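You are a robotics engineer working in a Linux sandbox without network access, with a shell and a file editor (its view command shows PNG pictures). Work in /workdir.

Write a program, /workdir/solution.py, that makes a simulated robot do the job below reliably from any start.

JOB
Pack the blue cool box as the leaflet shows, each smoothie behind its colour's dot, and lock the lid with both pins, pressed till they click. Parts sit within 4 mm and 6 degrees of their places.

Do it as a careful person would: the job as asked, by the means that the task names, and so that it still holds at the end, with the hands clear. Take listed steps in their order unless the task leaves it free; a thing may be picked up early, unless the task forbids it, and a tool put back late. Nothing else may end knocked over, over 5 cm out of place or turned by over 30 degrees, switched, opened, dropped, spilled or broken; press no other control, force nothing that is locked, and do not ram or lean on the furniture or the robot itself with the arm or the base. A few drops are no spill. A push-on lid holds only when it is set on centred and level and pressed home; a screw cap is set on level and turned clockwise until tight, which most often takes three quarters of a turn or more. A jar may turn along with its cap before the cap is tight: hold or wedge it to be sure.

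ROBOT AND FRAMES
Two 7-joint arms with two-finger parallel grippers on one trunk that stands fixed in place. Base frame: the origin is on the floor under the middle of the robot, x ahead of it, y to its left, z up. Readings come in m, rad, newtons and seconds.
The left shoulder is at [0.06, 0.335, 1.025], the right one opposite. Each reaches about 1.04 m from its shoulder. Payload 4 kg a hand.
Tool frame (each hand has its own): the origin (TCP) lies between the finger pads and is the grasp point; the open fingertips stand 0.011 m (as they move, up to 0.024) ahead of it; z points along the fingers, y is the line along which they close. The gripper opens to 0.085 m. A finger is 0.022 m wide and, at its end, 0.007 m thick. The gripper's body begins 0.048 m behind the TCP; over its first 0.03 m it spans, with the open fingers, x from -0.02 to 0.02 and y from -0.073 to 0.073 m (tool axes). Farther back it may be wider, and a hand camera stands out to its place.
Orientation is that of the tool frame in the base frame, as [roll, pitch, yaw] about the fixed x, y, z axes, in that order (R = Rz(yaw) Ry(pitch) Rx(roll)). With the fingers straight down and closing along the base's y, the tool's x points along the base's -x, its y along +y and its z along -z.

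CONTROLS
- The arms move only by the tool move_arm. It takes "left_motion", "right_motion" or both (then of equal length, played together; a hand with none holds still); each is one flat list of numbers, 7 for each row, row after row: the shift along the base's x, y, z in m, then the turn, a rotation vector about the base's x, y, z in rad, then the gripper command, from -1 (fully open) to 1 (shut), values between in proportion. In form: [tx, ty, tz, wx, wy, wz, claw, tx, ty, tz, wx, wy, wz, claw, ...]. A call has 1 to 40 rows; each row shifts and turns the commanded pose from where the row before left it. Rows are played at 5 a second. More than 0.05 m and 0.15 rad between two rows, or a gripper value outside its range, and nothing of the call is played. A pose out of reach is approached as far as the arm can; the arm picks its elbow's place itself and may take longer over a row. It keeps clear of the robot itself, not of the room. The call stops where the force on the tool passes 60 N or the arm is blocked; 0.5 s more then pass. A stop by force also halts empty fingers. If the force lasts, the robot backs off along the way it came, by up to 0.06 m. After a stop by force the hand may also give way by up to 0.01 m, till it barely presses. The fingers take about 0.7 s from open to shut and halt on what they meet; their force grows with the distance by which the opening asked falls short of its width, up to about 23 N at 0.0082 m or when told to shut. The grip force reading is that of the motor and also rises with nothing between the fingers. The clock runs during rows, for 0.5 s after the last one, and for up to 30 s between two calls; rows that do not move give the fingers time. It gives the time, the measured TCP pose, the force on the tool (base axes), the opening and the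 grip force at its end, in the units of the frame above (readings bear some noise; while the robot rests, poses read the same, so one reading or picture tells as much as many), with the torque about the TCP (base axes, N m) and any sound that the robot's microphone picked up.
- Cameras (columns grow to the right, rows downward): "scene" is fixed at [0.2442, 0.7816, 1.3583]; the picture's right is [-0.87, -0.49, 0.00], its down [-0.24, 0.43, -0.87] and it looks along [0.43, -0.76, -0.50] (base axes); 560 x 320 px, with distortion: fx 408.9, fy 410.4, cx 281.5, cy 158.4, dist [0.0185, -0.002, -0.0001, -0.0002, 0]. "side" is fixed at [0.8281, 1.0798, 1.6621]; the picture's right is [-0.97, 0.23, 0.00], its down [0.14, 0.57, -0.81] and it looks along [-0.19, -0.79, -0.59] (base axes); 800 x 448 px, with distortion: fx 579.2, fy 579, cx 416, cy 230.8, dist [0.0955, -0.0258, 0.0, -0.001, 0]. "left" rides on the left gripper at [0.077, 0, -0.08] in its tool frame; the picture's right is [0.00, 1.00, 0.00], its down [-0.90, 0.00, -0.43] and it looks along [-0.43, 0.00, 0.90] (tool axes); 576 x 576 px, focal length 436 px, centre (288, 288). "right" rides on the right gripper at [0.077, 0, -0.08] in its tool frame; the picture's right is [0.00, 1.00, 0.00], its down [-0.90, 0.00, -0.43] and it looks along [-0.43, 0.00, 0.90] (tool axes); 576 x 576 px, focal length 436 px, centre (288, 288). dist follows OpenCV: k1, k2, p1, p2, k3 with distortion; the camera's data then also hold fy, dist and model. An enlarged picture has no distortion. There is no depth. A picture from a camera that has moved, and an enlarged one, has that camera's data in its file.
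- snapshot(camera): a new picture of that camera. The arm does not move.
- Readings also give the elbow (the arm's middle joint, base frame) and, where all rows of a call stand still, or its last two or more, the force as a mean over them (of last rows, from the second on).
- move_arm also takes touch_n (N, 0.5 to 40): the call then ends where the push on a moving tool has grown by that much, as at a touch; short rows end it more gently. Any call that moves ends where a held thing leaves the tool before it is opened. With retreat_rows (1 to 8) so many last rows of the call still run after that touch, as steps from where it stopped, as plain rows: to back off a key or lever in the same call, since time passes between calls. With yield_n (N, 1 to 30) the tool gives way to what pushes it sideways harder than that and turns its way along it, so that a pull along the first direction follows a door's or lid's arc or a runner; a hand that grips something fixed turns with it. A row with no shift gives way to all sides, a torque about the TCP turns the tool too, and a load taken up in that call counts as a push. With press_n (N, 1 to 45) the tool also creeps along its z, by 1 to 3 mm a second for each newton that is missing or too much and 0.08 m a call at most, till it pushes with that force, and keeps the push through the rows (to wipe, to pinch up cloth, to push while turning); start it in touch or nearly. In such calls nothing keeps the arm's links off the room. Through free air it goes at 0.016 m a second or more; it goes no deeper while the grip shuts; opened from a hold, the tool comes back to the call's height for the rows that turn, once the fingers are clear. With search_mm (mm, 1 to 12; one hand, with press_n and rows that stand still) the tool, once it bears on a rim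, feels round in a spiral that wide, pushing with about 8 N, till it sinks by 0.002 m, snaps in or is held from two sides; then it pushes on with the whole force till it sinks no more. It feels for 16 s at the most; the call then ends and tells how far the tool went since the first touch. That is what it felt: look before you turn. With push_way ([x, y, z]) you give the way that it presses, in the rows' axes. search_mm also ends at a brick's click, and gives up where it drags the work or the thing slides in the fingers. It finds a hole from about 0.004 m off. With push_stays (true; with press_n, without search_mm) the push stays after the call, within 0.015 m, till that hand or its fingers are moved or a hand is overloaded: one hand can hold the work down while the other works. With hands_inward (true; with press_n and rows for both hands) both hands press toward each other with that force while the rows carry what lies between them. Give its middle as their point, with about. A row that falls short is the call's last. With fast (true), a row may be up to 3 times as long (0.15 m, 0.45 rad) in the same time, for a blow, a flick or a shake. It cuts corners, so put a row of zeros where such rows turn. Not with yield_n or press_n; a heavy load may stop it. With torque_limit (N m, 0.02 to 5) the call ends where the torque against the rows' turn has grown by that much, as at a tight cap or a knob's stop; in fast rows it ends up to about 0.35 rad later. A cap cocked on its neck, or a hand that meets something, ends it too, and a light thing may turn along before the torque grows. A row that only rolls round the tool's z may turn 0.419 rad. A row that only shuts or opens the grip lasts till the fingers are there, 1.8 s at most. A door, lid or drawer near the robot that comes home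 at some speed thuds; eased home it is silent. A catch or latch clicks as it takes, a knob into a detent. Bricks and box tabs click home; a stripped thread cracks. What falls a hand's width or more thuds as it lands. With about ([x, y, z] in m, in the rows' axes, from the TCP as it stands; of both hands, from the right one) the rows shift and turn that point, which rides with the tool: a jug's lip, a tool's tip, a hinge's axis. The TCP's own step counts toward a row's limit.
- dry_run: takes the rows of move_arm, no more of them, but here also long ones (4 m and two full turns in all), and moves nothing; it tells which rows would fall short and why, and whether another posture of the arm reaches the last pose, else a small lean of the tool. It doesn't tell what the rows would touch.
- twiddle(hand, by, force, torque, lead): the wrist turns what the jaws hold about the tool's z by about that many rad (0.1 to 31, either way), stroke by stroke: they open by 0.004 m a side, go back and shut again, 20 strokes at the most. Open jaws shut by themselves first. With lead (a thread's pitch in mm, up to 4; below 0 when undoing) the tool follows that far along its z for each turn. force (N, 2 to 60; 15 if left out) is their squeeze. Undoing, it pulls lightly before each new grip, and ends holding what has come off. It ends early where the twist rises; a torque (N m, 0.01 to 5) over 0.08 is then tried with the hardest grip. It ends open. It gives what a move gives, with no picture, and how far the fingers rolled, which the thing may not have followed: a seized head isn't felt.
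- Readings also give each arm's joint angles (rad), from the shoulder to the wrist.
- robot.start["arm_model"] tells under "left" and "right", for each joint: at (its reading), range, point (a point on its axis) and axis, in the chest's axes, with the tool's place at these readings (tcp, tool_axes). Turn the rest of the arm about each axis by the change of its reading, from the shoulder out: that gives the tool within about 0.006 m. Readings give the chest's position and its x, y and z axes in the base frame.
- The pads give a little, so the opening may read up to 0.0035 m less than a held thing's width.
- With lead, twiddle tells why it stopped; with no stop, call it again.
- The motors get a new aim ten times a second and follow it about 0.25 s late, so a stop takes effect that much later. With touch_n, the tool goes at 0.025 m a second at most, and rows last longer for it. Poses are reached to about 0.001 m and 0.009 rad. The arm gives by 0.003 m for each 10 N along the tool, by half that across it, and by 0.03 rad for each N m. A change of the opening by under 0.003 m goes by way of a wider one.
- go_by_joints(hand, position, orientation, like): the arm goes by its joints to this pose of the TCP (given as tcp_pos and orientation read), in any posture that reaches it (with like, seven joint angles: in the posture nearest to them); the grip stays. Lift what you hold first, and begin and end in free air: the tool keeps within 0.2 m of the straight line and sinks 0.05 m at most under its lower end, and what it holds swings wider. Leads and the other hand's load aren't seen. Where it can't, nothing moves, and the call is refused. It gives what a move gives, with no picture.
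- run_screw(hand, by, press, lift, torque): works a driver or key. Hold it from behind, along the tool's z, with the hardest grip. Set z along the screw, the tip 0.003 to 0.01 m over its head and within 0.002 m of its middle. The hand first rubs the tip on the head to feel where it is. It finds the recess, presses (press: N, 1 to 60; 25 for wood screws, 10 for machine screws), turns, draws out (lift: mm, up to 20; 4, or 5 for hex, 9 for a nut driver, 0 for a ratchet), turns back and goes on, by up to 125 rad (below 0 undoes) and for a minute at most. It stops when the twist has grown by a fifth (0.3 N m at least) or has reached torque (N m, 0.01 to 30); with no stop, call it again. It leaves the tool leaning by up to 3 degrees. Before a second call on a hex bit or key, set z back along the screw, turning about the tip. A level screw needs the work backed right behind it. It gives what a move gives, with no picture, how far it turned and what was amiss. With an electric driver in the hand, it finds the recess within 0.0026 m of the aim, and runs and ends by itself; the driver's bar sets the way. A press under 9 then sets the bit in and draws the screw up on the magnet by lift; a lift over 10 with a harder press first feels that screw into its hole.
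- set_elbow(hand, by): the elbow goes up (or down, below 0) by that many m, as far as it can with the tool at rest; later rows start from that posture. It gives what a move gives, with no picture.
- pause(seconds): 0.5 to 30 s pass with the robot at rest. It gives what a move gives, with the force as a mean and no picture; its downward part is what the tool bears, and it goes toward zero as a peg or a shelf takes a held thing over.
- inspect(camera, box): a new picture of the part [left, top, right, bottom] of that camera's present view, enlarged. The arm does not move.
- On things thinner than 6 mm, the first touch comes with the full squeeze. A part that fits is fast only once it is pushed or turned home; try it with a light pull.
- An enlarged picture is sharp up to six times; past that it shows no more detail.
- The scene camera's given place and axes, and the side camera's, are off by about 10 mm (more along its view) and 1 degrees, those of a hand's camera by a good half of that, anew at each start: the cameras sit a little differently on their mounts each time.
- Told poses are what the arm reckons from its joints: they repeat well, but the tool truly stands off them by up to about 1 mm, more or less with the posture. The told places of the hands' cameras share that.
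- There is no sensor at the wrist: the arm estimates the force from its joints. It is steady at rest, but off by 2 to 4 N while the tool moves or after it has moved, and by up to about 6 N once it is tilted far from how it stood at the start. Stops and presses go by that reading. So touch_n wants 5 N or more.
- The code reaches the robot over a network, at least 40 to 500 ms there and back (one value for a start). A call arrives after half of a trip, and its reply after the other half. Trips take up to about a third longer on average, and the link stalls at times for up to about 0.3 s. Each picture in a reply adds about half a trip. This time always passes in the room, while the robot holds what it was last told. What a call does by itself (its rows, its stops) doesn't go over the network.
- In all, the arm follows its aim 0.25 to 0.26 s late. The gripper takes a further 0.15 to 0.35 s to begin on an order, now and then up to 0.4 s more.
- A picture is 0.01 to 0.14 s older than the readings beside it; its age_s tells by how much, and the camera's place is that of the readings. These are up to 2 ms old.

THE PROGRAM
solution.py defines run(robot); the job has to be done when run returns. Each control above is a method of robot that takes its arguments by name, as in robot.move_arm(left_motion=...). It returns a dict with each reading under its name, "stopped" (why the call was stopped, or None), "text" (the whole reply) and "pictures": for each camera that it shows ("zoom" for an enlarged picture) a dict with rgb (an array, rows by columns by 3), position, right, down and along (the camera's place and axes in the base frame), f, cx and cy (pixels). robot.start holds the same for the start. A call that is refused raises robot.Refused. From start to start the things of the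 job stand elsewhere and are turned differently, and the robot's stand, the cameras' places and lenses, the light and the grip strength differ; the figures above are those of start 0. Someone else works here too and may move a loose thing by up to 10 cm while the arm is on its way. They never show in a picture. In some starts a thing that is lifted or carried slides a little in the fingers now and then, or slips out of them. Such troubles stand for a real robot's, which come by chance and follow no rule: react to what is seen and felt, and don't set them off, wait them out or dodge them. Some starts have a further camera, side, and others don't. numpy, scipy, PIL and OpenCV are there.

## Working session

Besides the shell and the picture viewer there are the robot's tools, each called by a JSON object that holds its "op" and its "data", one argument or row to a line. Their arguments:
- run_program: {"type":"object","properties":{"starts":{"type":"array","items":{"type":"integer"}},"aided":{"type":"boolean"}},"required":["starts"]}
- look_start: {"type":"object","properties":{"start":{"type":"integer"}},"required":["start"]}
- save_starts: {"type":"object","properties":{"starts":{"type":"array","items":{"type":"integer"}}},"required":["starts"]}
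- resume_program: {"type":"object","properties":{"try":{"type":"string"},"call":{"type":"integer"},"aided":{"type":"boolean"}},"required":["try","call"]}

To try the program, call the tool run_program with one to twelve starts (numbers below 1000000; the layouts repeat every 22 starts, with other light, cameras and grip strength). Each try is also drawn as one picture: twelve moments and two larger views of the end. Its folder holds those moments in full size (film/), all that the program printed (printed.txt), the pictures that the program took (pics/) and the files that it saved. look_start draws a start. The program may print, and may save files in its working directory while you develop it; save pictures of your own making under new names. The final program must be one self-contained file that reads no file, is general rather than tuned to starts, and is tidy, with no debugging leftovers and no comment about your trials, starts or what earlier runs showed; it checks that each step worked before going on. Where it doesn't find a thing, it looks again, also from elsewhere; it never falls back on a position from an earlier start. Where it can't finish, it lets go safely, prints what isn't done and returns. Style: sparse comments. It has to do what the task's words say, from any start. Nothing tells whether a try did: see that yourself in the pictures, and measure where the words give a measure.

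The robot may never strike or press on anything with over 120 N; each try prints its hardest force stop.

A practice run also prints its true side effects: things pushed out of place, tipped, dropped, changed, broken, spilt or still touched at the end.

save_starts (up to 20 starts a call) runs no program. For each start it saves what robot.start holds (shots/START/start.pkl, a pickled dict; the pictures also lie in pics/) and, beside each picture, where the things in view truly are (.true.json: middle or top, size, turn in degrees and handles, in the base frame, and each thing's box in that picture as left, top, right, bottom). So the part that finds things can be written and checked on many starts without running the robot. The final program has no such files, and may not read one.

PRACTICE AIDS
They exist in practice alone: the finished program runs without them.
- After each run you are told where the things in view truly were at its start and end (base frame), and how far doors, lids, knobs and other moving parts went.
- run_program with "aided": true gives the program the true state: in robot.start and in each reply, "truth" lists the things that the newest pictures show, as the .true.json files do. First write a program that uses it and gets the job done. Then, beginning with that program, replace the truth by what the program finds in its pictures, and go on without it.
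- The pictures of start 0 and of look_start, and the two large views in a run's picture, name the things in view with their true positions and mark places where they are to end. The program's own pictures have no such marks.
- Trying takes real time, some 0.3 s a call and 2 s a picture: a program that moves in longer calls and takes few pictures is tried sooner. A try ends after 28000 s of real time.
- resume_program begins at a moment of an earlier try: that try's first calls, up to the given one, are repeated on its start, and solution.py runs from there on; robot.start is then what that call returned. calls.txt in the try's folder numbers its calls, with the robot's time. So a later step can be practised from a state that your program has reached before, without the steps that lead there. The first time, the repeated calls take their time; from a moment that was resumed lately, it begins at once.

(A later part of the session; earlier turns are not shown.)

```bash
cd /workdir && wc -l src/*.py && cat src/a_geometry.py src/b_parts.py
```

```text
  179 src/a_geometry.py
  163 src/b_parts.py
  321 src/c_vision.py
  172 src/d_arm.py
  573 src/e_job.py
 1408 total
"""Packs the cool box: dividers, ice packs, smoothies, lid and pins, in the leaflet's order.

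One hand works while the other watches. Poses are 4 x 4 matrices in metres; shapes are given in mm.
"""
from collections import namedtuple
from itertools import product

import cv2
import numpy as np
from numpy.linalg import inv
from scipy.ndimage import gaussian_filter1d
from scipy.spatial.transform import Rotation

MM = 0.001
DEG = np.pi / 180
UP = np.array([0.0, 0.0, 1.0])

FULL_GAP = 0.085
UPPER_ARM = 0.4208
FOREARM = 0.3143
HAND_LENGTH = 0.31
WRIST_REACH = 0.722
USUAL_TABLE = 0.74

# The box's frame: origin under its middle, x from the dotted side to the back, y along it.
RIM = 0.1215
FLOOR = 0.012
LUG = 0.074
CELL = 0.053
POCKET = 0.0938


class Trouble(Exception):
    pass


# Geometry

def shift(*p):
    T = np.eye(4)
    T[:3, 3] = np.hstack(p)
    return T


def turn(x=0.0, y=0.0, z=0.0):
    T = np.eye(4)
    T[:3, :3] = cv2.Rodrigues(np.array([x, y, z], float))[0]
    return T


def frame(x, y, z):
    T = np.eye(4)
    T[:3, :3] = Rotation.from_matrix(np.column_stack([x, y, z])).as_matrix()
    return T


def about(point, T):
    return shift(point) @ T @ shift(-np.asarray(point))


def raised(T, height):
    return shift(0, 0, height) @ T


def at(T, points=(0, 0, 0)):
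    return np.asarray(points, float) @ T[:3, :3].T + T[:3, 3]


def heading(T):
    return np.arctan2(-T[0, 1], T[1, 1])


def tilt(T):
    return np.arccos(np.clip(T[2, 2], -1, 1))


def rotvec(T):
    return Rotation.from_matrix(T[:3, :3]).as_rotvec()


def norm(v):
    return np.linalg.norm(v, axis=-1)


def unit(v):
    return v / (np.linalg.norm(v, axis=-1, keepdims=True) + 1e-12)


def swing(a, b):
    """The least rotation vector that takes direction a to direction b."""
    axis = np.cross(a, b)
    return unit(axis) * np.arctan2(norm(axis), a @ b)


def ramp(x, low, high):
    return np.clip((x - low) / (high - low), 0, 1)


def block(*spans):
    return np.array(list(product(*(s if np.ndim(s) else (-s, s) for s in spans)))) * MM


def bevelled(cut, *spans):
    corners = block(*spans)
    inward = np.sign(corners.mean(0) - corners) * cut * MM
    return np.vstack([corners + inward * (1 - axis) for axis in np.eye(3)])


def lathe(*profile):
    angles = np.arange(32) * np.pi / 16
    return np.array([[r * np.cos(a), r * np.sin(a), z] for r, z in profile for a in angles]) * MM


def solids(*shapes):
    """Each shape's bounding block, as the matrix that maps the cube from -1 to 1 onto it."""
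    return np.array([shift((s.min(0) + s.max(0)) / 2) @ np.diag([*np.ptp(s, axis=0) / 2, 1]) for s in shapes])


def heights(bodies):
    half = abs(bodies[:, 2, :3]).sum(1)
    return (bodies[:, 2, 3] - half).min(), (bodies[:, 2, 3] + half).max()


def clearance(ours, theirs):
    """The room between two sets of solids, below zero where they overlap."""
    a, b = np.broadcast_arrays(ours.swapaxes(1, 2)[:, None, :, :3], theirs.swapaxes(1, 2)[None, :, :, :3])
    a, b = a.reshape(-1, 4, 3), b.reshape(-1, 4, 3)
    edges = np.concatenate([a[:, :3], b[:, :3]], 1)
    crossed = np.cross(unit(a[:, :3, None]), unit(b[:, None, :3])).reshape(-1, 9, 3)
    axes = unit(np.concatenate([edges, crossed + 1e-6], 1))
    apart = abs(axes @ (b[:, 3] - a[:, 3])[:, :, None])[..., 0] - abs(axes @ edges.swapaxes(1, 2)).sum(2)
    return apart.max(1).min()


def within(points, bodies, margin):
    inside = np.zeros(len(points), bool)
    for body in bodies:
        inside |= np.all(abs(at(inv(body), points)) < 1 + margin / norm(body[:3, :3].T), 1)
    return inside


def hidden(eye, points, bodies):
    back = inv(bodies)[:, :3].swapaxes(1, 2)
    start = (np.r_[eye, 1] @ back)[:, None]
    way = (points - eye) @ back[:, :3] + 1e-12
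    enter = ((-np.sign(way) - start) / way).max(2)
    leave = ((np.sign(way) - start) / way).min(2)
    return ((enter < leave) & (enter > 0) & (enter < 1)).any(0)


def strokes(corners, spacing):
    """Points along a closed line, and the way it runs at each."""
    sides = np.roll(corners, -1, 0) - corners
    ends = np.cumsum(norm(sides))
    along = np.arange(spacing / 2, ends[-1], spacing)
    k = np.searchsorted(ends, along)
    ways = unit(sides[k])
    return corners[k] + sides[k] + ways * (along - ends[k])[:, None], ways


def tool(yaw, lean=0.0):
    """Fingers down with the camera on the side that yaw points to; the tips lean that way (degrees)."""
    return turn(z=yaw * DEG) @ turn(x=np.pi) @ turn(y=lean * DEG)


def fingertips(gap):
    return 0.0245 - 0.0135 * (gap / FULL_GAP) ** 2.5


def hand(gap):
    """The hand with its camera, and all that it sweeps as it comes along its z."""
    half, tip = gap / 2 / MM, fingertips(gap) / MM
    shapes = [block(20, 57 + 0.38 * half, (-220, -48)), block((-55, 40), 42, (-310, -85)),
              block((40, 102), 18, (-240, -80)), block((40, 86), 50, (-280, -132))]
    for s in (-1, 1):
        shapes += [block(11, (s * half, s * (half + 7)), (tip - 6, tip)),
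                   block(11, (s * half, s * (half + 12)), (tip - 38, tip - 6)),
                   block(16, (s * half, s * (half + 30)), (-50, tip - 38))]
    return solids(*shapes)


# The parts. A part's frame has its origin under its middle and y along its length.

Grip = namedtuple('Grip', 'pose width opening cost slant')


def slanted(T, slant):
    return T @ about(0.016 * UP, turn(x=slant * DEG))


def grips(point, width, depth, yaws, leans, cost=0.0, room=14, axes=np.eye(4)):
    """Ways to take a part round a point of it, which the fingertips pass by depth.

    A hand that comes at a slant pulls the part square as it shuts.
    """
    back = shift(0, 0, depth * MM - fingertips(width * MM))
    slants = (0, -9, 9, -18, 18, -27, 27, -36, 36) if width < 40 else (0,)
    return [Grip(slanted(shift(np.array(point) * MM) @ axes @ tool(yaw, lean) @ back, slant), width * MM,
                 min((width + room + 0.3 * abs(slant)) * MM, FULL_GAP),
                 cost + 0.002 * abs(abs(lean) - abs(leans[0])) + 0.3 * bool(slant) + 0.0017 * slant ** 2, slant)
            for yaw, lean, slant in product(yaws, leans, slants)]


def border_grips(half, height, thickness):
    """Ways to take a slab by its faces at its sides, corners and foot."""
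    found = []
    for way in range(30, 331, 30):
        y, z = np.sign(np.round([np.sin(way * DEG), np.cos(way * DEG)], 3))
        point = (0, y * (half - 13), height / 2 + z * (height / 2 - 13))
        found += grips(point, thickness, 7, [-90], [way], 1.0) + grips(point, thickness, 7, [90], [-way], 1.0)
    return found


class Kind:
    """A sort of part: convex coloured pieces, stacked along z, and the ways to take it.

    stand is the rack that it comes in; below the height gloss, its walls mirror when seen from above.
    """

    def __init__(self, name, colour, middle, pieces, ways, is_round=False, stand=None, gloss=-1):
        self.name, self.colour, self.pieces = name, colour, pieces
        self.grips = sorted(ways, key=lambda grip: grip.cost)
        self.is_round, self.stand, self.gloss = is_round, stand, gloss * MM
        self.middle = middle * MM * UP
        self.corners = np.vstack([corners for _, corners in pieces])
        self.solids = solids(*(corners for _, corners in pieces))
        self.radius = max(norm(corners - self.middle).max() for c, corners in pieces if c == colour)
        self.turns = [turn(z=a * DEG) for a in range(0, 360, 30 if is_round else 180)]

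    def layers(self, eye):
        return sorted(self.pieces, key=lambda p: max(p[1][:, 2].min() - eye[2], eye[2] - p[1][:, 2].max()))

    def edges(self, eye):
        """The outline seen from the eye, as colour, points and ways; the colour lies to the left."""
        camera = inv(shift(eye) @ turn(*swing(UP, self.middle - eye + 1e-9)))

        def flat(points):
            local = at(camera, points)
            return (local[:, :2] / local[:, 2:]).astype(np.float32)

        hulls = [(colour, corners[cv2.convexHull(flat(corners), clockwise=True, returnPoints=False).ravel()])
                 for colour, corners in self.layers(eye)]
        for k, (colour, hull) in enumerate(hulls):
            if colour:
                points, ways = strokes(hull, min(0.004, self.radius / 14))
                beside = points - eye + 0.0008 * unit(np.cross(points - eye, ways))
                free = np.ones(len(points), bool)
                for j, (other, cover) in reversed(list(enumerate(hulls))):
                    covered = (beside @ np.cross(cover - eye, np.roll(cover, -1, 0) - cover).T < 0).all(1)
                    free[covered] = j > k and other != colour
                free &= (points[:, 2] > self.gloss) | (unit(eye - points)[:, 2] < 0.85)
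                yield colour, points[free], ways[free]


def divider(name, half, slots, bridge, holds):
    cuts = [-half, *(slot + side for slot in slots for side in (-2.2, 2.2)), half]
    pieces = [('orange', block(1.5, cuts[k:k + 2], bridge if k % 2 else (0, 75))) for k in range(len(cuts) - 1)]
    ways = border_grips(half, 75, 3)
    for y in (0, -holds, holds):
        ways += grips((0, y, 62), 3, 7, [90, -90], [0, 12, -12, 25, -25], 0.01 * abs(y), 13)
    for y, face in product((-25, -14, 14, 25) if len(slots) == 1 else (-42, 0, 42), (-90, 90)):
        ways += grips((0, y, 37.5), 75, 4, [90, -90], [0, 15, -15], 2.0, axes=turn(y=face * DEG))
    return Kind(name, 'orange', 37.5, pieces, ways, stand=solids(block(8, half + 15, (0, 14))))


def smoothie(colour):
    pieces = [(colour, lathe((20, 0), (20, 20.5))), (None, lathe((22, 20.5), (22, 48))),
              (colour, lathe((21.5, 48), (21.5, 67.5), (13, 87))), (colour, lathe((15, 87), (15, 102)))]
    ways = grips((0, 0, 95), 30, 12.5, AROUND, [12, 0, 24, 36], room=15)
    ways += grips((0, 0, 40), 44, 13, AROUND, [90, -90, 65, -65, 115, -115], 1.0, 16)
    return Kind(f'{colour} smoothie', colour, 68, pieces, ways, is_round=True, gloss=66)


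def ice_pack():
    pieces = [('cyan', bevelled(1, 10, 50.5, (0, 90))), ('white', lathe((8, 90), (8, 101.5)))]
    ways = border_grips(50.5, 90, 20) + grips((0, 0, 102.5), 16, 8, range(0, 360, 15), [90, -90], 1.0)
    for x, lean in product((-3.5, 3.5), (0, 6, -6, 14, -14)):
        ways += grips((x, 0, 91.5 + 0.18 * abs(lean)), 16, 0, [0, 180], [lean], 0.02 * abs(lean))
    return Kind('ice pack', 'cyan', 70, pieces, ways)


def lid():
    pieces = [('white', bevelled(1.5, 62.8, 115.8, (4.3, 16))), ('blue', bevelled(1.8, 6.5, 44.6, (35.3, 47)))]
    ways = grips((0, 0, 41.5), 14, 11, [-90, 90], [0, 15, -15], room=21)
    for s in (-1, 1):
        pieces += [('white', block((s * 61, s * 85), 16, (4.3, 12))),
                   ('blue', bevelled(1.2, 7, (s * 33.7, s * 44.4), (16, 36)))]
        for y in (-45, 45):
            ways += grips((s * 50, y, 8), 16, 10, [90, -90], [0, 30, -30], 2.0, axes=turn(y=s * 90 * DEG))
    return Kind('lid', 'blue', 41, pieces, ways)


def pin():
    pieces = [('red', lathe((3, 0), (4, 2), (4, 21))), ('red', lathe((9, 21), (9, 34), (7.5, 35.5)))]
    ways = grips((0, 0, 30), 18, 6, AROUND, [12, 0, 24, 36], room=16)
    ways += grips((0, 0, 30), 18, 1.5, AROUND, [48, -48], 0.5, 16)
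    ways += grips((0, 0, 8), 8, 5, AROUND, [103, -103, 90, -90, 118, -118], 1.0, 18)
    return Kind('pin', 'red', 28, pieces, ways, is_round=True, stand=solids(block(9, 9, (0, 14))))


AROUND = range(0, 360, 30)
SHORT = divider('short divider', 51.5, [0], (0, 37.5), 27)
LONG = divider('long divider', 77.5, [-26.5, 26.5], (37.5, 75), 53)
SMOOTHIES = [smoothie(colour) for colour in ('green', 'yellow', 'purple')]
ICE, LID, PIN = ice_pack(), lid(), pin()

BOX = solids(*(shape for s in (-1, 1) for shape in (block((s * 52.5, s * 62.6), 115.4, (0, 121.5)),
                                                    block(62.6, (s * 105, s * 115.4), (0, 121.5)),
                                                    block((s * 62.6, s * 85), 16, (104, 121.5)))))
SHELL = Kind('box', 'blue', 61, [('blue', block(62.6, 115.4, (0, 121.5))), ('blue', block(85, 16, (104, 121.5)))], [])


def rim_line(x, y):
    return strokes(block(x, y, [RIM / MM])[[0, 1, 3, 2]], 0.004)


def box_edges(eye):
    yield 'blue', *rim_line(55.1, 108.1)
    for colour, points, ways in SHELL.edges(eye):
        off_table = points[:, 2] > 0.005
        yield colour, points[off_table], ways[off_table]


class Part:
    def __init__(self, kind, pose):
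        self.kind, self.pose = kind, pose

    @property
    def middle(self):
        return at(self.pose, self.kind.middle)

    @property
    def corners(self):
        return at(self.pose, self.kind.corners)

    @property
    def solids(self):
        return self.pose @ self.kind.solids

    @property
    def stands(self):
        return tilt(self.pose) < 9 * DEG
```

```bash
cd /workdir && cat src/c_vision.py src/d_arm.py
```

```text
# Vision. Colours are told by the logs of red and blue over green, and of green over white.

COLOURS = {
    'blue': lambda r, b, light: ramp(b - np.maximum(r, 0), 0.04, 0.16) * ramp(b + 0.65 * r, 0.0, 0.05),
    'cyan': lambda r, b, light: ramp(r, 0.0, -0.08) * ramp(b + 0.65 * r, 0.05, 0.0) * ramp(r + b, -0.5, -0.4),
    'green': lambda r, b, light: ramp(r, 0.0, -0.08) * ramp(r + b, -0.33, -0.48),
    'yellow': lambda r, b, light: ramp(b, -0.42, -0.62) * ramp(r, 0.0, 0.08) * ramp(r, 0.38, 0.28),
    'orange': lambda r, b, light: ramp(r, 0.28, 0.42) * ramp(b + 0.45 * r, -0.03, -0.15),
    'red': lambda r, b, light: ramp(r, 0.35, 0.6) * ramp(b + 0.45 * r, -0.15, -0.03) * ramp(b - 0.15 * r, 0.1, 0.0),
    'purple': lambda r, b, light: ramp(r + b, 0.1, 0.28) * ramp(r, 0.08, 0.18) * ramp(b - 0.35 * r, -0.28, -0.16),
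    'white': lambda r, b, light: ramp(np.hypot(r, b), 0.17, 0.09) * ramp(light, -1.1, -0.7),
}


class View:
    def __init__(self, picture, arm, hands):
        self.arm, self.hands = arm, hands
        self.rgb = picture['rgb'].astype(np.float32)
        self.f = picture['f']
        self.centre = np.array([picture['cx'], picture['cy']]) - 0.5
        self.told = shift(picture['position']) @ frame(picture['right'], picture['down'], picture['along'])
        self.masks = {}

    @property
    def pose(self):
        return self.told @ self.arm.mount

    def mask(self, colour):
        if colour not in self.masks:
            balanced = cv2.GaussianBlur(self.rgb, (0, 0), 0.8) / self.arm.white
            r, g, b = np.moveaxis(np.log(balanced + 0.024), 2, 0)
            self.masks[colour] = COLOURS[colour](r - g, b - g, g).astype(np.float32)
        return self.masks[colour]

    def pixels(self, points):
        return points[..., :2] / np.maximum(points[..., 2:], 0.005) * self.f + self.centre

    def project(self, points):
        return self.pixels(at(inv(self.pose), points))

    def shows(self, uv):
        return np.all((uv > 3) & (uv < np.array(self.rgb.shape[1::-1]) - 4), -1)

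    def values(self, image, points):
        """The image's values at the points, zero where they are out of the picture."""
        uv = self.project(points)
        shown = self.shows(uv)
        values = np.zeros(shown.shape + image.shape[2:], np.float32)
        u, v = np.round(uv[shown]).astype(int).T
        values[shown] = image[v, u]
        return values


def sample(image, uv):
    uv = uv.astype(np.float32)
    return cv2.remap(image, uv[..., 0], uv[..., 1], cv2.INTER_LINEAR, borderMode=cv2.BORDER_REPLICATE)


def match_edges(view, seen, covers, colour, points, ways, reach):
    """Looks across each model edge for the place where the colour ends."""
    local = at(seen, points)
    uv = view.pixels(local)
    shown = view.shows(uv) & (local[:, 2] > 0.02)
    shown &= ~hidden(at(view.pose), at(view.pose, local), np.vstack([view.hands, *covers]))
    points, uv, depth = points[shown], uv[shown], local[shown, 2]
    if not len(points):
        return points, uv, uv, 0
    out = unit(view.pixels(at(seen, points + 1e-4 * ways[shown])) - uv)[:, ::-1] * [-1, 1]
    window = np.maximum(2.0, reach * view.f / depth)[:, None]
    blur = max(1.0, view.f / 1200)
    apart = int(4 * blur)
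    half = int(2 * window.max()) + 2 * apart
    steps = np.arange(-half, half + 1) / 2
    line = uv[:, None] + steps[None, :, None] * out[:, None]
    slope = 2 * blur * norm(gaussian_filter1d(sample(view.rgb, line), 1.5 * blur, axis=1, order=1))
    member = sample(view.mask(colour), line)
    ends = np.roll(member, apart, 1) - np.roll(member, -apart, 1)
    peak = (slope >= np.roll(slope, 1, 1)) & (slope > np.roll(slope, -1, 1)) & (slope > 3)
    usable = peak & (ends > 0.4) & (abs(steps) <= window) & view.shows(line)
    score = usable * ends * np.sqrt(slope) * np.exp(-0.5 * (steps / window) ** 2)
    rows = np.flatnonzero(score.max(1) > 0)
    k = score[rows].argmax(1)
    a, b, c = (slope[rows, k + d] for d in (-1, 0, 1))
    found = uv[rows] + out[rows] * (steps[k] + 0.25 * (a - c) / (a - 2 * b + c))[:, None]
    return points[rows], found, out[rows], len(points)


def fit(terms, spread, reach):
    """Fits small pose changes so that model edges lie on picture edges that are at most reach away.

    A term is (view, edges, covers, seen); seen maps the changes to the model's pose in the camera's
    frame. spread gives each change's likely size, in mm and degrees. Returns the changes and, for
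    each term, how many of its edge points agree and how many are in sight.
    """
    spread = np.array(spread) * np.repeat([MM, DEG], 3)
    free = np.flatnonzero(spread)
    x = np.zeros(len(free))

    def changes(x):
        full = np.zeros(spread.size)
        full[free] = x
        return [shift(v[:3]) @ turn(*v[3:]) for v in full.reshape(spread.shape) * spread]

    def errors(x):
        moved = changes(x)
        return np.concatenate([((view.pixels(at(seen(*moved), points)) - found) * out).sum(1)
                               for (view, _, _, seen), (points, found, out) in zip(terms, matches)])

    for window in np.geomspace(reach, 0.0012, 3 + int(reach / 0.004)):
        matches, shown, scale = [], [], []
        for view, edges, covers, seen in terms:
            T = seen(*changes(x))
            *lists, counts = zip(*(match_edges(view, T, covers, *edge, window) for edge in edges(at(inv(T)))))
            matches.append([np.vstack(values) for values in lists])
            shown.append(sum(counts))
            scale.append(np.maximum(0.6, 0.3 * window * view.f / at(T, matches[-1][0])[:, 2]))
        scale = np.concatenate(scale)
        error = errors(x)
        J = np.column_stack([(errors(x + 0.01 * e) - error) / 0.01 for e in np.eye(len(x))])
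        for _ in range(5):
            weighted = J.T / (scale ** 2 + error ** 2) / 4
            x = x - np.linalg.solve(weighted @ J + np.eye(len(x)), weighted @ error + x)
            error = errors(x)
    owner = np.repeat(range(len(terms)), [len(points) for points, _, _ in matches])
    return changes(x), np.bincount(owner[abs(error) < 2.5 * scale], minlength=len(terms)), np.array(shown)


Guess = namedtuple('Guess', 'edges pose pivot spread covers')
Match = namedtuple('Match', 'pose share points')


def track(views, guesses, reach):
    """Better poses for the guesses, in the first view's terms, and how much of each outline is seen."""
    def seen(v, g):
        back, pivot = inv(views[v].pose), guesses[g].pivot
        local = inv(pivot) @ guesses[g].pose
        return lambda *change: back @ change[v] @ pivot @ change[len(views) + g] @ local

    slack = [0] + [0.5 if view.arm is views[0].arm else 1.5 for view in views[1:]]
    terms = [(view, guess.edges, guess.covers, seen(v, g))
             for g, guess in enumerate(guesses) for v, view in enumerate(views)]
    changes, *counts = fit(terms, [[s, s, s, 0, 0, 0] for s in slack] + [g.spread for g in guesses], reach)
    agree, shown = np.reshape(counts, (2, len(guesses), -1)).sum(2)
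    return [Match(g.pivot @ change @ inv(g.pivot) @ g.pose, points / max(most, 15), points)
            for g, change, points, most in zip(guesses, changes[len(views):], agree, shown)]


def likeliest(views, guess, changes, reach):
    """The guess, or where one of the changes round its pivot leads if that fits clearly better."""
    best, least = guess, track(views, [guess], reach)[0].share + 0.07
    for change in changes if least < 0.92 else ():
        moved = guess._replace(pose=guess.pivot @ change @ inv(guess.pivot) @ guess.pose)
        pose, share, _ = track(views, [moved], reach)[0]
        if share > least:
            best, least = guess._replace(pose=pose), share
    return best


def refine(views, part, spread, reach, covers=()):
    """Tracks one part; spread is taken round its middle, along its heading, length and the vertical."""
    guess = Guess(part.kind.edges, part.pose, shift(part.middle) @ turn(z=heading(part.pose)), spread, covers)
    match = track(views, [guess], reach)[0]
    return Part(part.kind, match.pose), match


def box_guess(box, play):
    return Guess(box_edges, box, raised(box, RIM), [play, play, 0.5, 0, 0, play / 3], ())


def spot_box(view, table):
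    """A rough pose of the box: where a blue ring with a pale inside lies at the rim's height."""
    eye, ahead = at(view.pose), view.pose[:3, 2]
    middle = eye + ahead * (table + RIM - eye[2]) / ahead[2]
    grid = np.stack(np.mgrid[-170:170, -170:170, 0:1], -1)[:, :, 0] * 0.002
    blue = view.values(view.mask('blue'), grid + middle)
    best, pose = 0.35, None
    for yaw in np.arange(-80, 81, 2) * DEG:
        x, y, _ = np.moveaxis(abs(at(turn(z=-yaw), grid[100:241, 100:241])), 2, 0)
        out = np.maximum(x - 0.055, y - 0.108)
        ring, inside = (out > 0) & (out < 0.008), (out < 0) & (out > -0.012)
        template = (ring / ring.sum() - inside / inside.sum()).astype(np.float32)
        _, score, _, (j, i) = cv2.minMaxLoc(cv2.matchTemplate(blue, template, cv2.TM_CCORR))
        if score > best:
            best, pose = score, shift(grid[i + 70, j + 70] + middle - RIM * UP) @ turn(z=yaw)
    return pose


def calibrate(arm, sightings, play):
    """Fits the camera's seat on the hand to views of the box; a sighting is a rough pose and its views.

    Returns the box's pose in the last sighting, or None where the views don't agree.
    """
    def seen(view, box, k, v):
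        back = inv(view.told)
        return lambda mount, level, *change: inv(mount) @ back @ level @ box @ change[k] @ change[-1 - v]

    shots = [(view, box, k) for k, (box, views) in enumerate(sightings) for view in views]
    terms = [(shot[0], box_edges, (), seen(*shot, v)) for v, shot in enumerate(shots)]
    spread = [[5, 5, 5, 0.5, 0.5, 0.5], [0, 0, play, 0, 0, 0]] + [[play, play, 0, 0, 0, play / 3]] * len(sightings)
    spread += [[0.4, 0.4, 0.4, 0.05, 0.05, 0.05]] * len(shots)
    (mount, level, *change), agree, shown = fit(terms, spread, 0.02)
    if np.any(agree < 0.4 * shown):
        return None
    arm.mount = mount
    box, views = sightings[-1]
    box = level @ box @ change[len(sightings) - 1]
    liner = at(box, rim_line(53.8, 106.7)[0])
    whites = np.vstack([view.values(view.rgb, liner) for view in views])
    arm.white = np.median(whites[whites.any(1)], 0)
    return box


def likeness(kind, view, spots, turns):
    """How well the kind's shape, in each of the turns, matches its colour round each of the spots."""
    middle = spots.mean(0)
    half, cell = 24, kind.radius / 19
    size = half + int(norm(spots - middle).max() / cell * 1.2) + 2
    centre = view.project(middle)
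    pitch = cell * view.f / at(inv(view.pose), middle)[2]
    grid = np.stack(np.meshgrid(*[np.arange(-size, size + 1)] * 2), -1)
    patch = sample(cv2.GaussianBlur(view.mask(kind.colour), (0, 0), pitch / 3), centre + grid * pitch)
    places = (view.project(spots)[None] - centre) / pitch + size - half
    scores = []
    for R in turns:
        seen = inv(view.pose) @ shift(middle) @ R @ shift(-kind.middle)
        shape = np.zeros((6 * half + 3,) * 2, np.float32)
        for colour, corners in kind.layers(at(inv(seen)))[::-1]:
            uv = 3 * ((view.pixels(at(seen, corners)) - centre) / pitch + half) + 1.5
            cv2.fillConvexPoly(shape, cv2.convexHull(uv.astype(np.int32)), float(colour == kind.colour))
        halo = cv2.dilate(shape, np.ones((13, 13), np.uint8)) - shape
        template = shape / max(shape.sum(), 1) - halo / max(halo.sum(), 1)
        template = 9 * cv2.resize(template, (2 * half + 1,) * 2, interpolation=cv2.INTER_AREA)
        scores.append(sample(cv2.matchTemplate(patch, template, cv2.TM_CCORR), places)[0])
    return np.array(scores)


def rough_poses(kind, views, centre, known, fallen):
    """Likely poses of the kind round a place on the table, upright or fallen, outside the known solids."""
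    across = np.arange(-0.24, 0.24, 0.005 if fallen else 0.003)
    levels = np.arange(0, 0.17, 0.006) if fallen else [kind.middle[2] + 0.006]
    spots = np.stack(np.meshgrid(across, across, levels), -1).reshape(-1, 3) + centre
    hits = sum(view.values(cv2.dilate(view.mask(kind.colour), np.ones((7, 7))), spots) > 0.7 for view in views)
    spots, hits = spots[hits >= 2], hits[hits >= 2]
    new = ~within(spots, known, 0.006)
    spots, hits = spots[new], hits[new]
    if fallen:
        turns = [turn(z=yaw * DEG) @ turn(y=tip * DEG) for yaw in range(0, 360, 12) for tip in range(10, 180, 20)]
    else:
        turns = [turn(z=yaw * DEG) for yaw in range(0, 1 if kind.is_round else 180, 4)]
    groups = np.unique(np.floor(spots / 0.06), axis=0, return_inverse=True)[1].ravel()
    found = []
    for group in np.argsort(-np.bincount(groups, hits - 1.9))[:10 if fallen else 30]:
        near = spots[groups == group]
        scores = np.mean([likeness(kind, view, near, turns) for view in views], 0)
        for k in np.argsort(-scores.max(1))[:3 if fallen else 1]:
            found.append((scores[k].max(), shift(near[scores[k].argmax()]) @ turns[k] @ shift(-kind.middle)))
    return [pose for score, pose in sorted(found, key=lambda f: -f[0])[:8] if score > 0.25]


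def straightened(part):
    """Takes a slight tilt for none, and gives a round part's free turn a level y axis."""
    kind, axis = part.kind, part.pose[:3, 2]
    if tilt(part.pose) < (8 if kind.is_round else 2) * DEG:
        R = turn(z=0 if kind.is_round else heading(part.pose))
    elif kind.is_round:
        R = turn(z=np.arctan2(axis[1], axis[0])) @ turn(y=tilt(part.pose))
    else:
        return part
    return Part(kind, shift(part.middle) @ R @ shift(-kind.middle))


def lookalikes(part, kinds):
    """What else a flat part could be: the same a little off or upside down, or the other divider."""
    flips = (0, np.pi) if part.kind in (SHORT, LONG) else (0,)
    changes = [shift(0, y * MM, 0) @ turn(x=flip) for y in (-26, 0, 26) for flip in flips]
    for s in (-1, 1):
        changes += [shift(0, s * 0.013, 0), shift(0, 0, s * 0.008), turn(y=s * 6 * DEG)]
    return [Part(kind, part.pose @ about(kind.middle, change)) for kind in kinds for change in changes
            if kind.colour == part.kind.colour and not kind.is_round]


def find_parts(kinds, views, centre, known, fallen):
    """The parts of these kinds that the views show round a place on the table, the surest first."""
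    def fitted(part, others=()):
        covers = [known, *(other.solids for other in others)]
        if part.stands and part.kind.stand is not None:
            covers.append(part.pose @ part.kind.stand)
        tip = 12 if not part.stands else 1 if part.kind.is_round else 4
        return refine(views, part, [8, 8, 8, tip, tip, 8], 0.008, covers)

    def merit(found):
        part, match = found
        return match.points * (match.share + 0.15 * (tilt(part.pose) < (5 if part.kind.is_round else 9) * DEG))

    def improved(part, others):
        best, last = fitted(part, others), 0
        while best[1].share < 0.88 and merit(best) > 1.05 * last:
            last = merit(best)
            guesses = [guess for guess in lookalikes(best[0], kinds) if fallen or guess.stands]
            best = max([best] + [fitted(guess, others) for guess in guesses], key=merit)
        return best

    def is_possible(part, others):
        alike = np.vstack([BOX[:0], *(other.solids for other in others if other.kind.colour == part.kind.colour)])
        return part.corners[:, 2].min() > centre[2] - 0.008 and not within(part.middle[None], alike, 0.012)[0]

    rough = [Part(kind, pose) for kind in kinds for lying in {False, fallen}
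             for pose in rough_poses(kind, views, centre, known, lying)]
    likely, parts = {}, []
    for part, match in sorted(map(fitted, rough), key=merit, reverse=True):
        if match.share > 0.3 and is_possible(part, likely):
            likely[part] = match.share
    for part in list(likely):
        del likely[part]
        part, match = improved(part, parts + [other for other, share in likely.items() if share > 0.5])
        whole = any(view.shows(view.project(part.corners)).mean() > 0.9 for view in views)
        if match.share > 0.45 and match.points > 25 and whole and is_possible(part, parts):
            parts.append(straightened(part))
    return parts


# The arms

class Arm:
    def __init__(self, robot, name):
        self.robot, self.name = robot, name
        self.side = 1 if name == 'left' else -1
        self.shoulder = np.array([0.06, 0.33 * self.side, 1.025])
        self.reply = robot.start
        self.claw = -1.0
        self.other = None
        self.held = None
        self.origin = None
        self.clicks = 0
        self.misses = []
        self.mount = np.eye(4)
        self.white = np.array([190.0, 170.0, 148.0], np.float32)
        self.first = View(robot.start['pictures'][name], self, None)
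        self.camera = inv(self.pose) @ self.first.told

    def read(self, key):
        return np.array(self.reply[f'{self.name}_{key}'], float)

    @property
    def pose(self):
        T = shift(self.read('tcp_pos'))
        T[:3, :3] = Rotation.from_euler('xyz', self.read('orientation')).as_matrix()
        return T

    @property
    def gap(self):
        return float(np.clip(self.read('finger_gap'), 0, FULL_GAP))

    @property
    def solids(self):
        return self.pose @ hand(self.gap)

    @property
    def load(self):
        """The held part where it is now; held keeps it in the tool's frame."""
        return Part(self.held.kind, self.pose @ self.held.pose)

    def stretch(self, T):
        return at(T, [0, 0, -HAND_LENGTH]) - self.shoulder

    def wrist(self, T):
        """The angles of the last three joints in a pose, with the elbow at its highest."""
        stretch = self.stretch(T)
        hinge = unit(np.cross(UP, stretch))
        bend = (norm(stretch) ** 2 + FOREARM ** 2 - UPPER_ARM ** 2) / (2 * norm(stretch) * FOREARM)
        forearm = at(turn(*hinge * np.arccos(np.clip(bend, -1, 1))), unit(stretch))
        R = np.array([np.cross(hinge, forearm), hinge, forearm]) @ T[:3, :3]
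        return np.array([np.arctan2(R[1, 2], R[0, 2]), tilt(R), np.arctan2(-R[2, 1], R[2, 0])])

    def strain(self, *poses):
        """How awkward the first pose is; endless if any is out of reach."""
        if not all(0.28 < norm(self.stretch(T)) < WRIST_REACH for T in poses):
            return np.inf
        twist, bend, roll = abs(self.wrist(poses[0]))
        if twist > 2.3 or not 0.3 < bend < 1.95 or roll > 2.75:
            return np.inf
        return 1 + poses[0][2, 2] + 0.05 * roll ** 2 + 2 * max(0, 0.6 - bend)

    def doubt(self, T):
        """How much a pose is like those where the hand has failed."""
        return sum(np.exp(-np.sum(((T - miss) / [0.6, 0.6, 0.6, 0.03]) ** 2)) for miss in self.misses)

    def drawn_in(self, T, spare=0.0):
        """The pose, shifted level toward the shoulder as far as it takes to reach it."""
        x, y, z = self.stretch(T)
        excess = np.hypot(x, y) - np.sqrt(max((WRIST_REACH - spare) ** 2 - z ** 2, 0))
        return shift(-max(excess, 0) * unit(np.array([x, y, 0]))) @ T

    def rows(self, goals, step):
        """Rows through the goals; the hand rolls the way round that its joints allow."""
        rows, here = [], self.pose
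        for goal in goals:
            tip = swing(here[:3, 2], goal[:3, 2])
            roll = heading(inv(turn(*tip) @ here) @ goal)
            expected = (self.wrist(goal) - self.wrist(here)) @ [0.6, 0, 1]
            roll += 2 * np.pi * round((expected - roll) / (2 * np.pi))
            way = at(goal) - at(here)
            n = int(max(norm(way) / step, np.hypot(roll, norm(tip)) / 0.14)) + 1
            turns = [turn(*(tip * k / n)) @ turn(*(here[:3, 2] * roll * k / n)) for k in range(n + 1)]
            rows += [np.r_[way / n, rotvec(b @ inv(a))] for a, b in zip(turns, turns[1:])]
            here = goal
        return rows

    def motion(self, rows):
        return {f'{self.name}_motion': [float(v) for row in rows for v in (*row, self.claw)]}

    def rehearse(self, rows):
        while len(rows) > 40:
            pairs = zip(rows[::2], rows[1::2] + [np.zeros(6)])
            rows = [np.r_[a[:3] + b[:3], rotvec(turn(*b[3:]) @ turn(*a[3:]))] for a, b in pairs]
        return self.robot.dry_run(**self.motion(rows))['text']

    def play(self, rows, **options):
        """False if the rows were stopped or fell short."""
        for k in range(0, len(rows), 40):
            self.reply = self.robot.move_arm(**self.motion(rows[k:k + 40]), **options)
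            self.clicks += any(sound in self.reply['text'] for sound in ('snap', 'click'))
            if self.held and (self.gap < 0.0012 or 'left the tool' in self.reply['text']):
                name, self.held = self.held.kind.name, None
                raise Trouble(f'the {name} slipped out of the {self.name} hand')
            if self.reply['stopped'] or 'out of reach' in self.reply['text']:
                return False
        return True

    def move(self, *goals, step=0.03, **options):
        return self.play(self.rows(goals, step), **options)

    def raise_elbow(self):
        """Keeps the elbow over the line from shoulder to wrist, clear of walls and of the other arm."""
        axis = unit(self.stretch(self.pose))
        out = self.read('elbow') - self.shoulder
        out -= axis * (out @ axis)
        sag = norm(out) * norm(axis[:2]) - out[2]
        if sag > 0.008:
            self.reply = self.robot.set_elbow(hand=self.name, by=float(min(sag + 0.01, 0.2)))

    def travel(self, goal, level, step=0.04):
        """Goes up to the level, across and down to the goal; False if the arm can't."""
        if not self.held:
            self.raise_elbow()
        here = self.pose
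        goals = [raised(here, 0.02)] if here[2, 3] < level - 0.02 else []
        goals += [self.drawn_in(raised(T, max(0, level - T[2, 3]))) for T in (here, goal)] + [goal]
        rows = self.rows(goals, step)
        verdict = self.rehearse(rows)
        if 'fall short' not in verdict:
            return self.play(rows)
        if 'another posture' not in verdict or self.strain(self.drawn_in(goal, 0.001)) == np.inf:
            return False
        self.move(*goals[:-3], self.drawn_in(raised(goals[-3], 0.06)), step=step)
        return self.change_posture(self.drawn_in(raised(goals[-2], 0.06), 0.01)) and self.move(*goals[-2:], step=step)

    def change_posture(self, goal):
        angles = Rotation.from_matrix(goal[:3, :3]).as_euler('xyz')
        x, y, _ = self.stretch(goal)
        like = np.r_[np.arctan2(-y, x), 0.5, 0, 1.4, self.wrist(goal)]
        try:
            self.reply = self.robot.go_by_joints(hand=self.name, position=at(goal).tolist(),
                                                 orientation=angles.tolist(), like=like.tolist())
        except self.robot.Refused:
            return False
        return not self.reply['stopped']

    def grip(self, gap):
        self.claw = 1 - 2 * min(gap, FULL_GAP) / FULL_GAP
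        self.play([np.zeros(6)] * 2)

    def let_go(self):
        self.held = None
        self.grip(self.gap + 0.008)

    def look(self, points=None):
        """A picture, enlarged to the given points if there are any."""
        hands = np.vstack([self.solids, self.other.solids])
        if points is None:
            return View(self.robot.snapshot(camera=self.name)['pictures'][self.name], self, hands)
        uv = self.first.pixels(at(inv(self.pose @ self.camera @ self.mount), points))
        size = len(self.first.rgb)
        half = int(np.clip(np.ptp(uv, axis=0).max() / 2 + 15, size / 12, size / 2))
        u, v = np.clip((uv.min(0) + uv.max(0)) / 2, half, size - half).astype(int).tolist()
        reply = self.robot.inspect(camera=self.name, box=[u - half, v - half, u + half, v + half])
        return View(reply['pictures']['zoom'], self, hands)

    def aimed(self, point, distance, facing):
        """The tool pose, turned like facing, whose camera has the point in the middle of its picture."""
        return shift(point - at(facing @ self.camera, distance * UP)) @ facing
```

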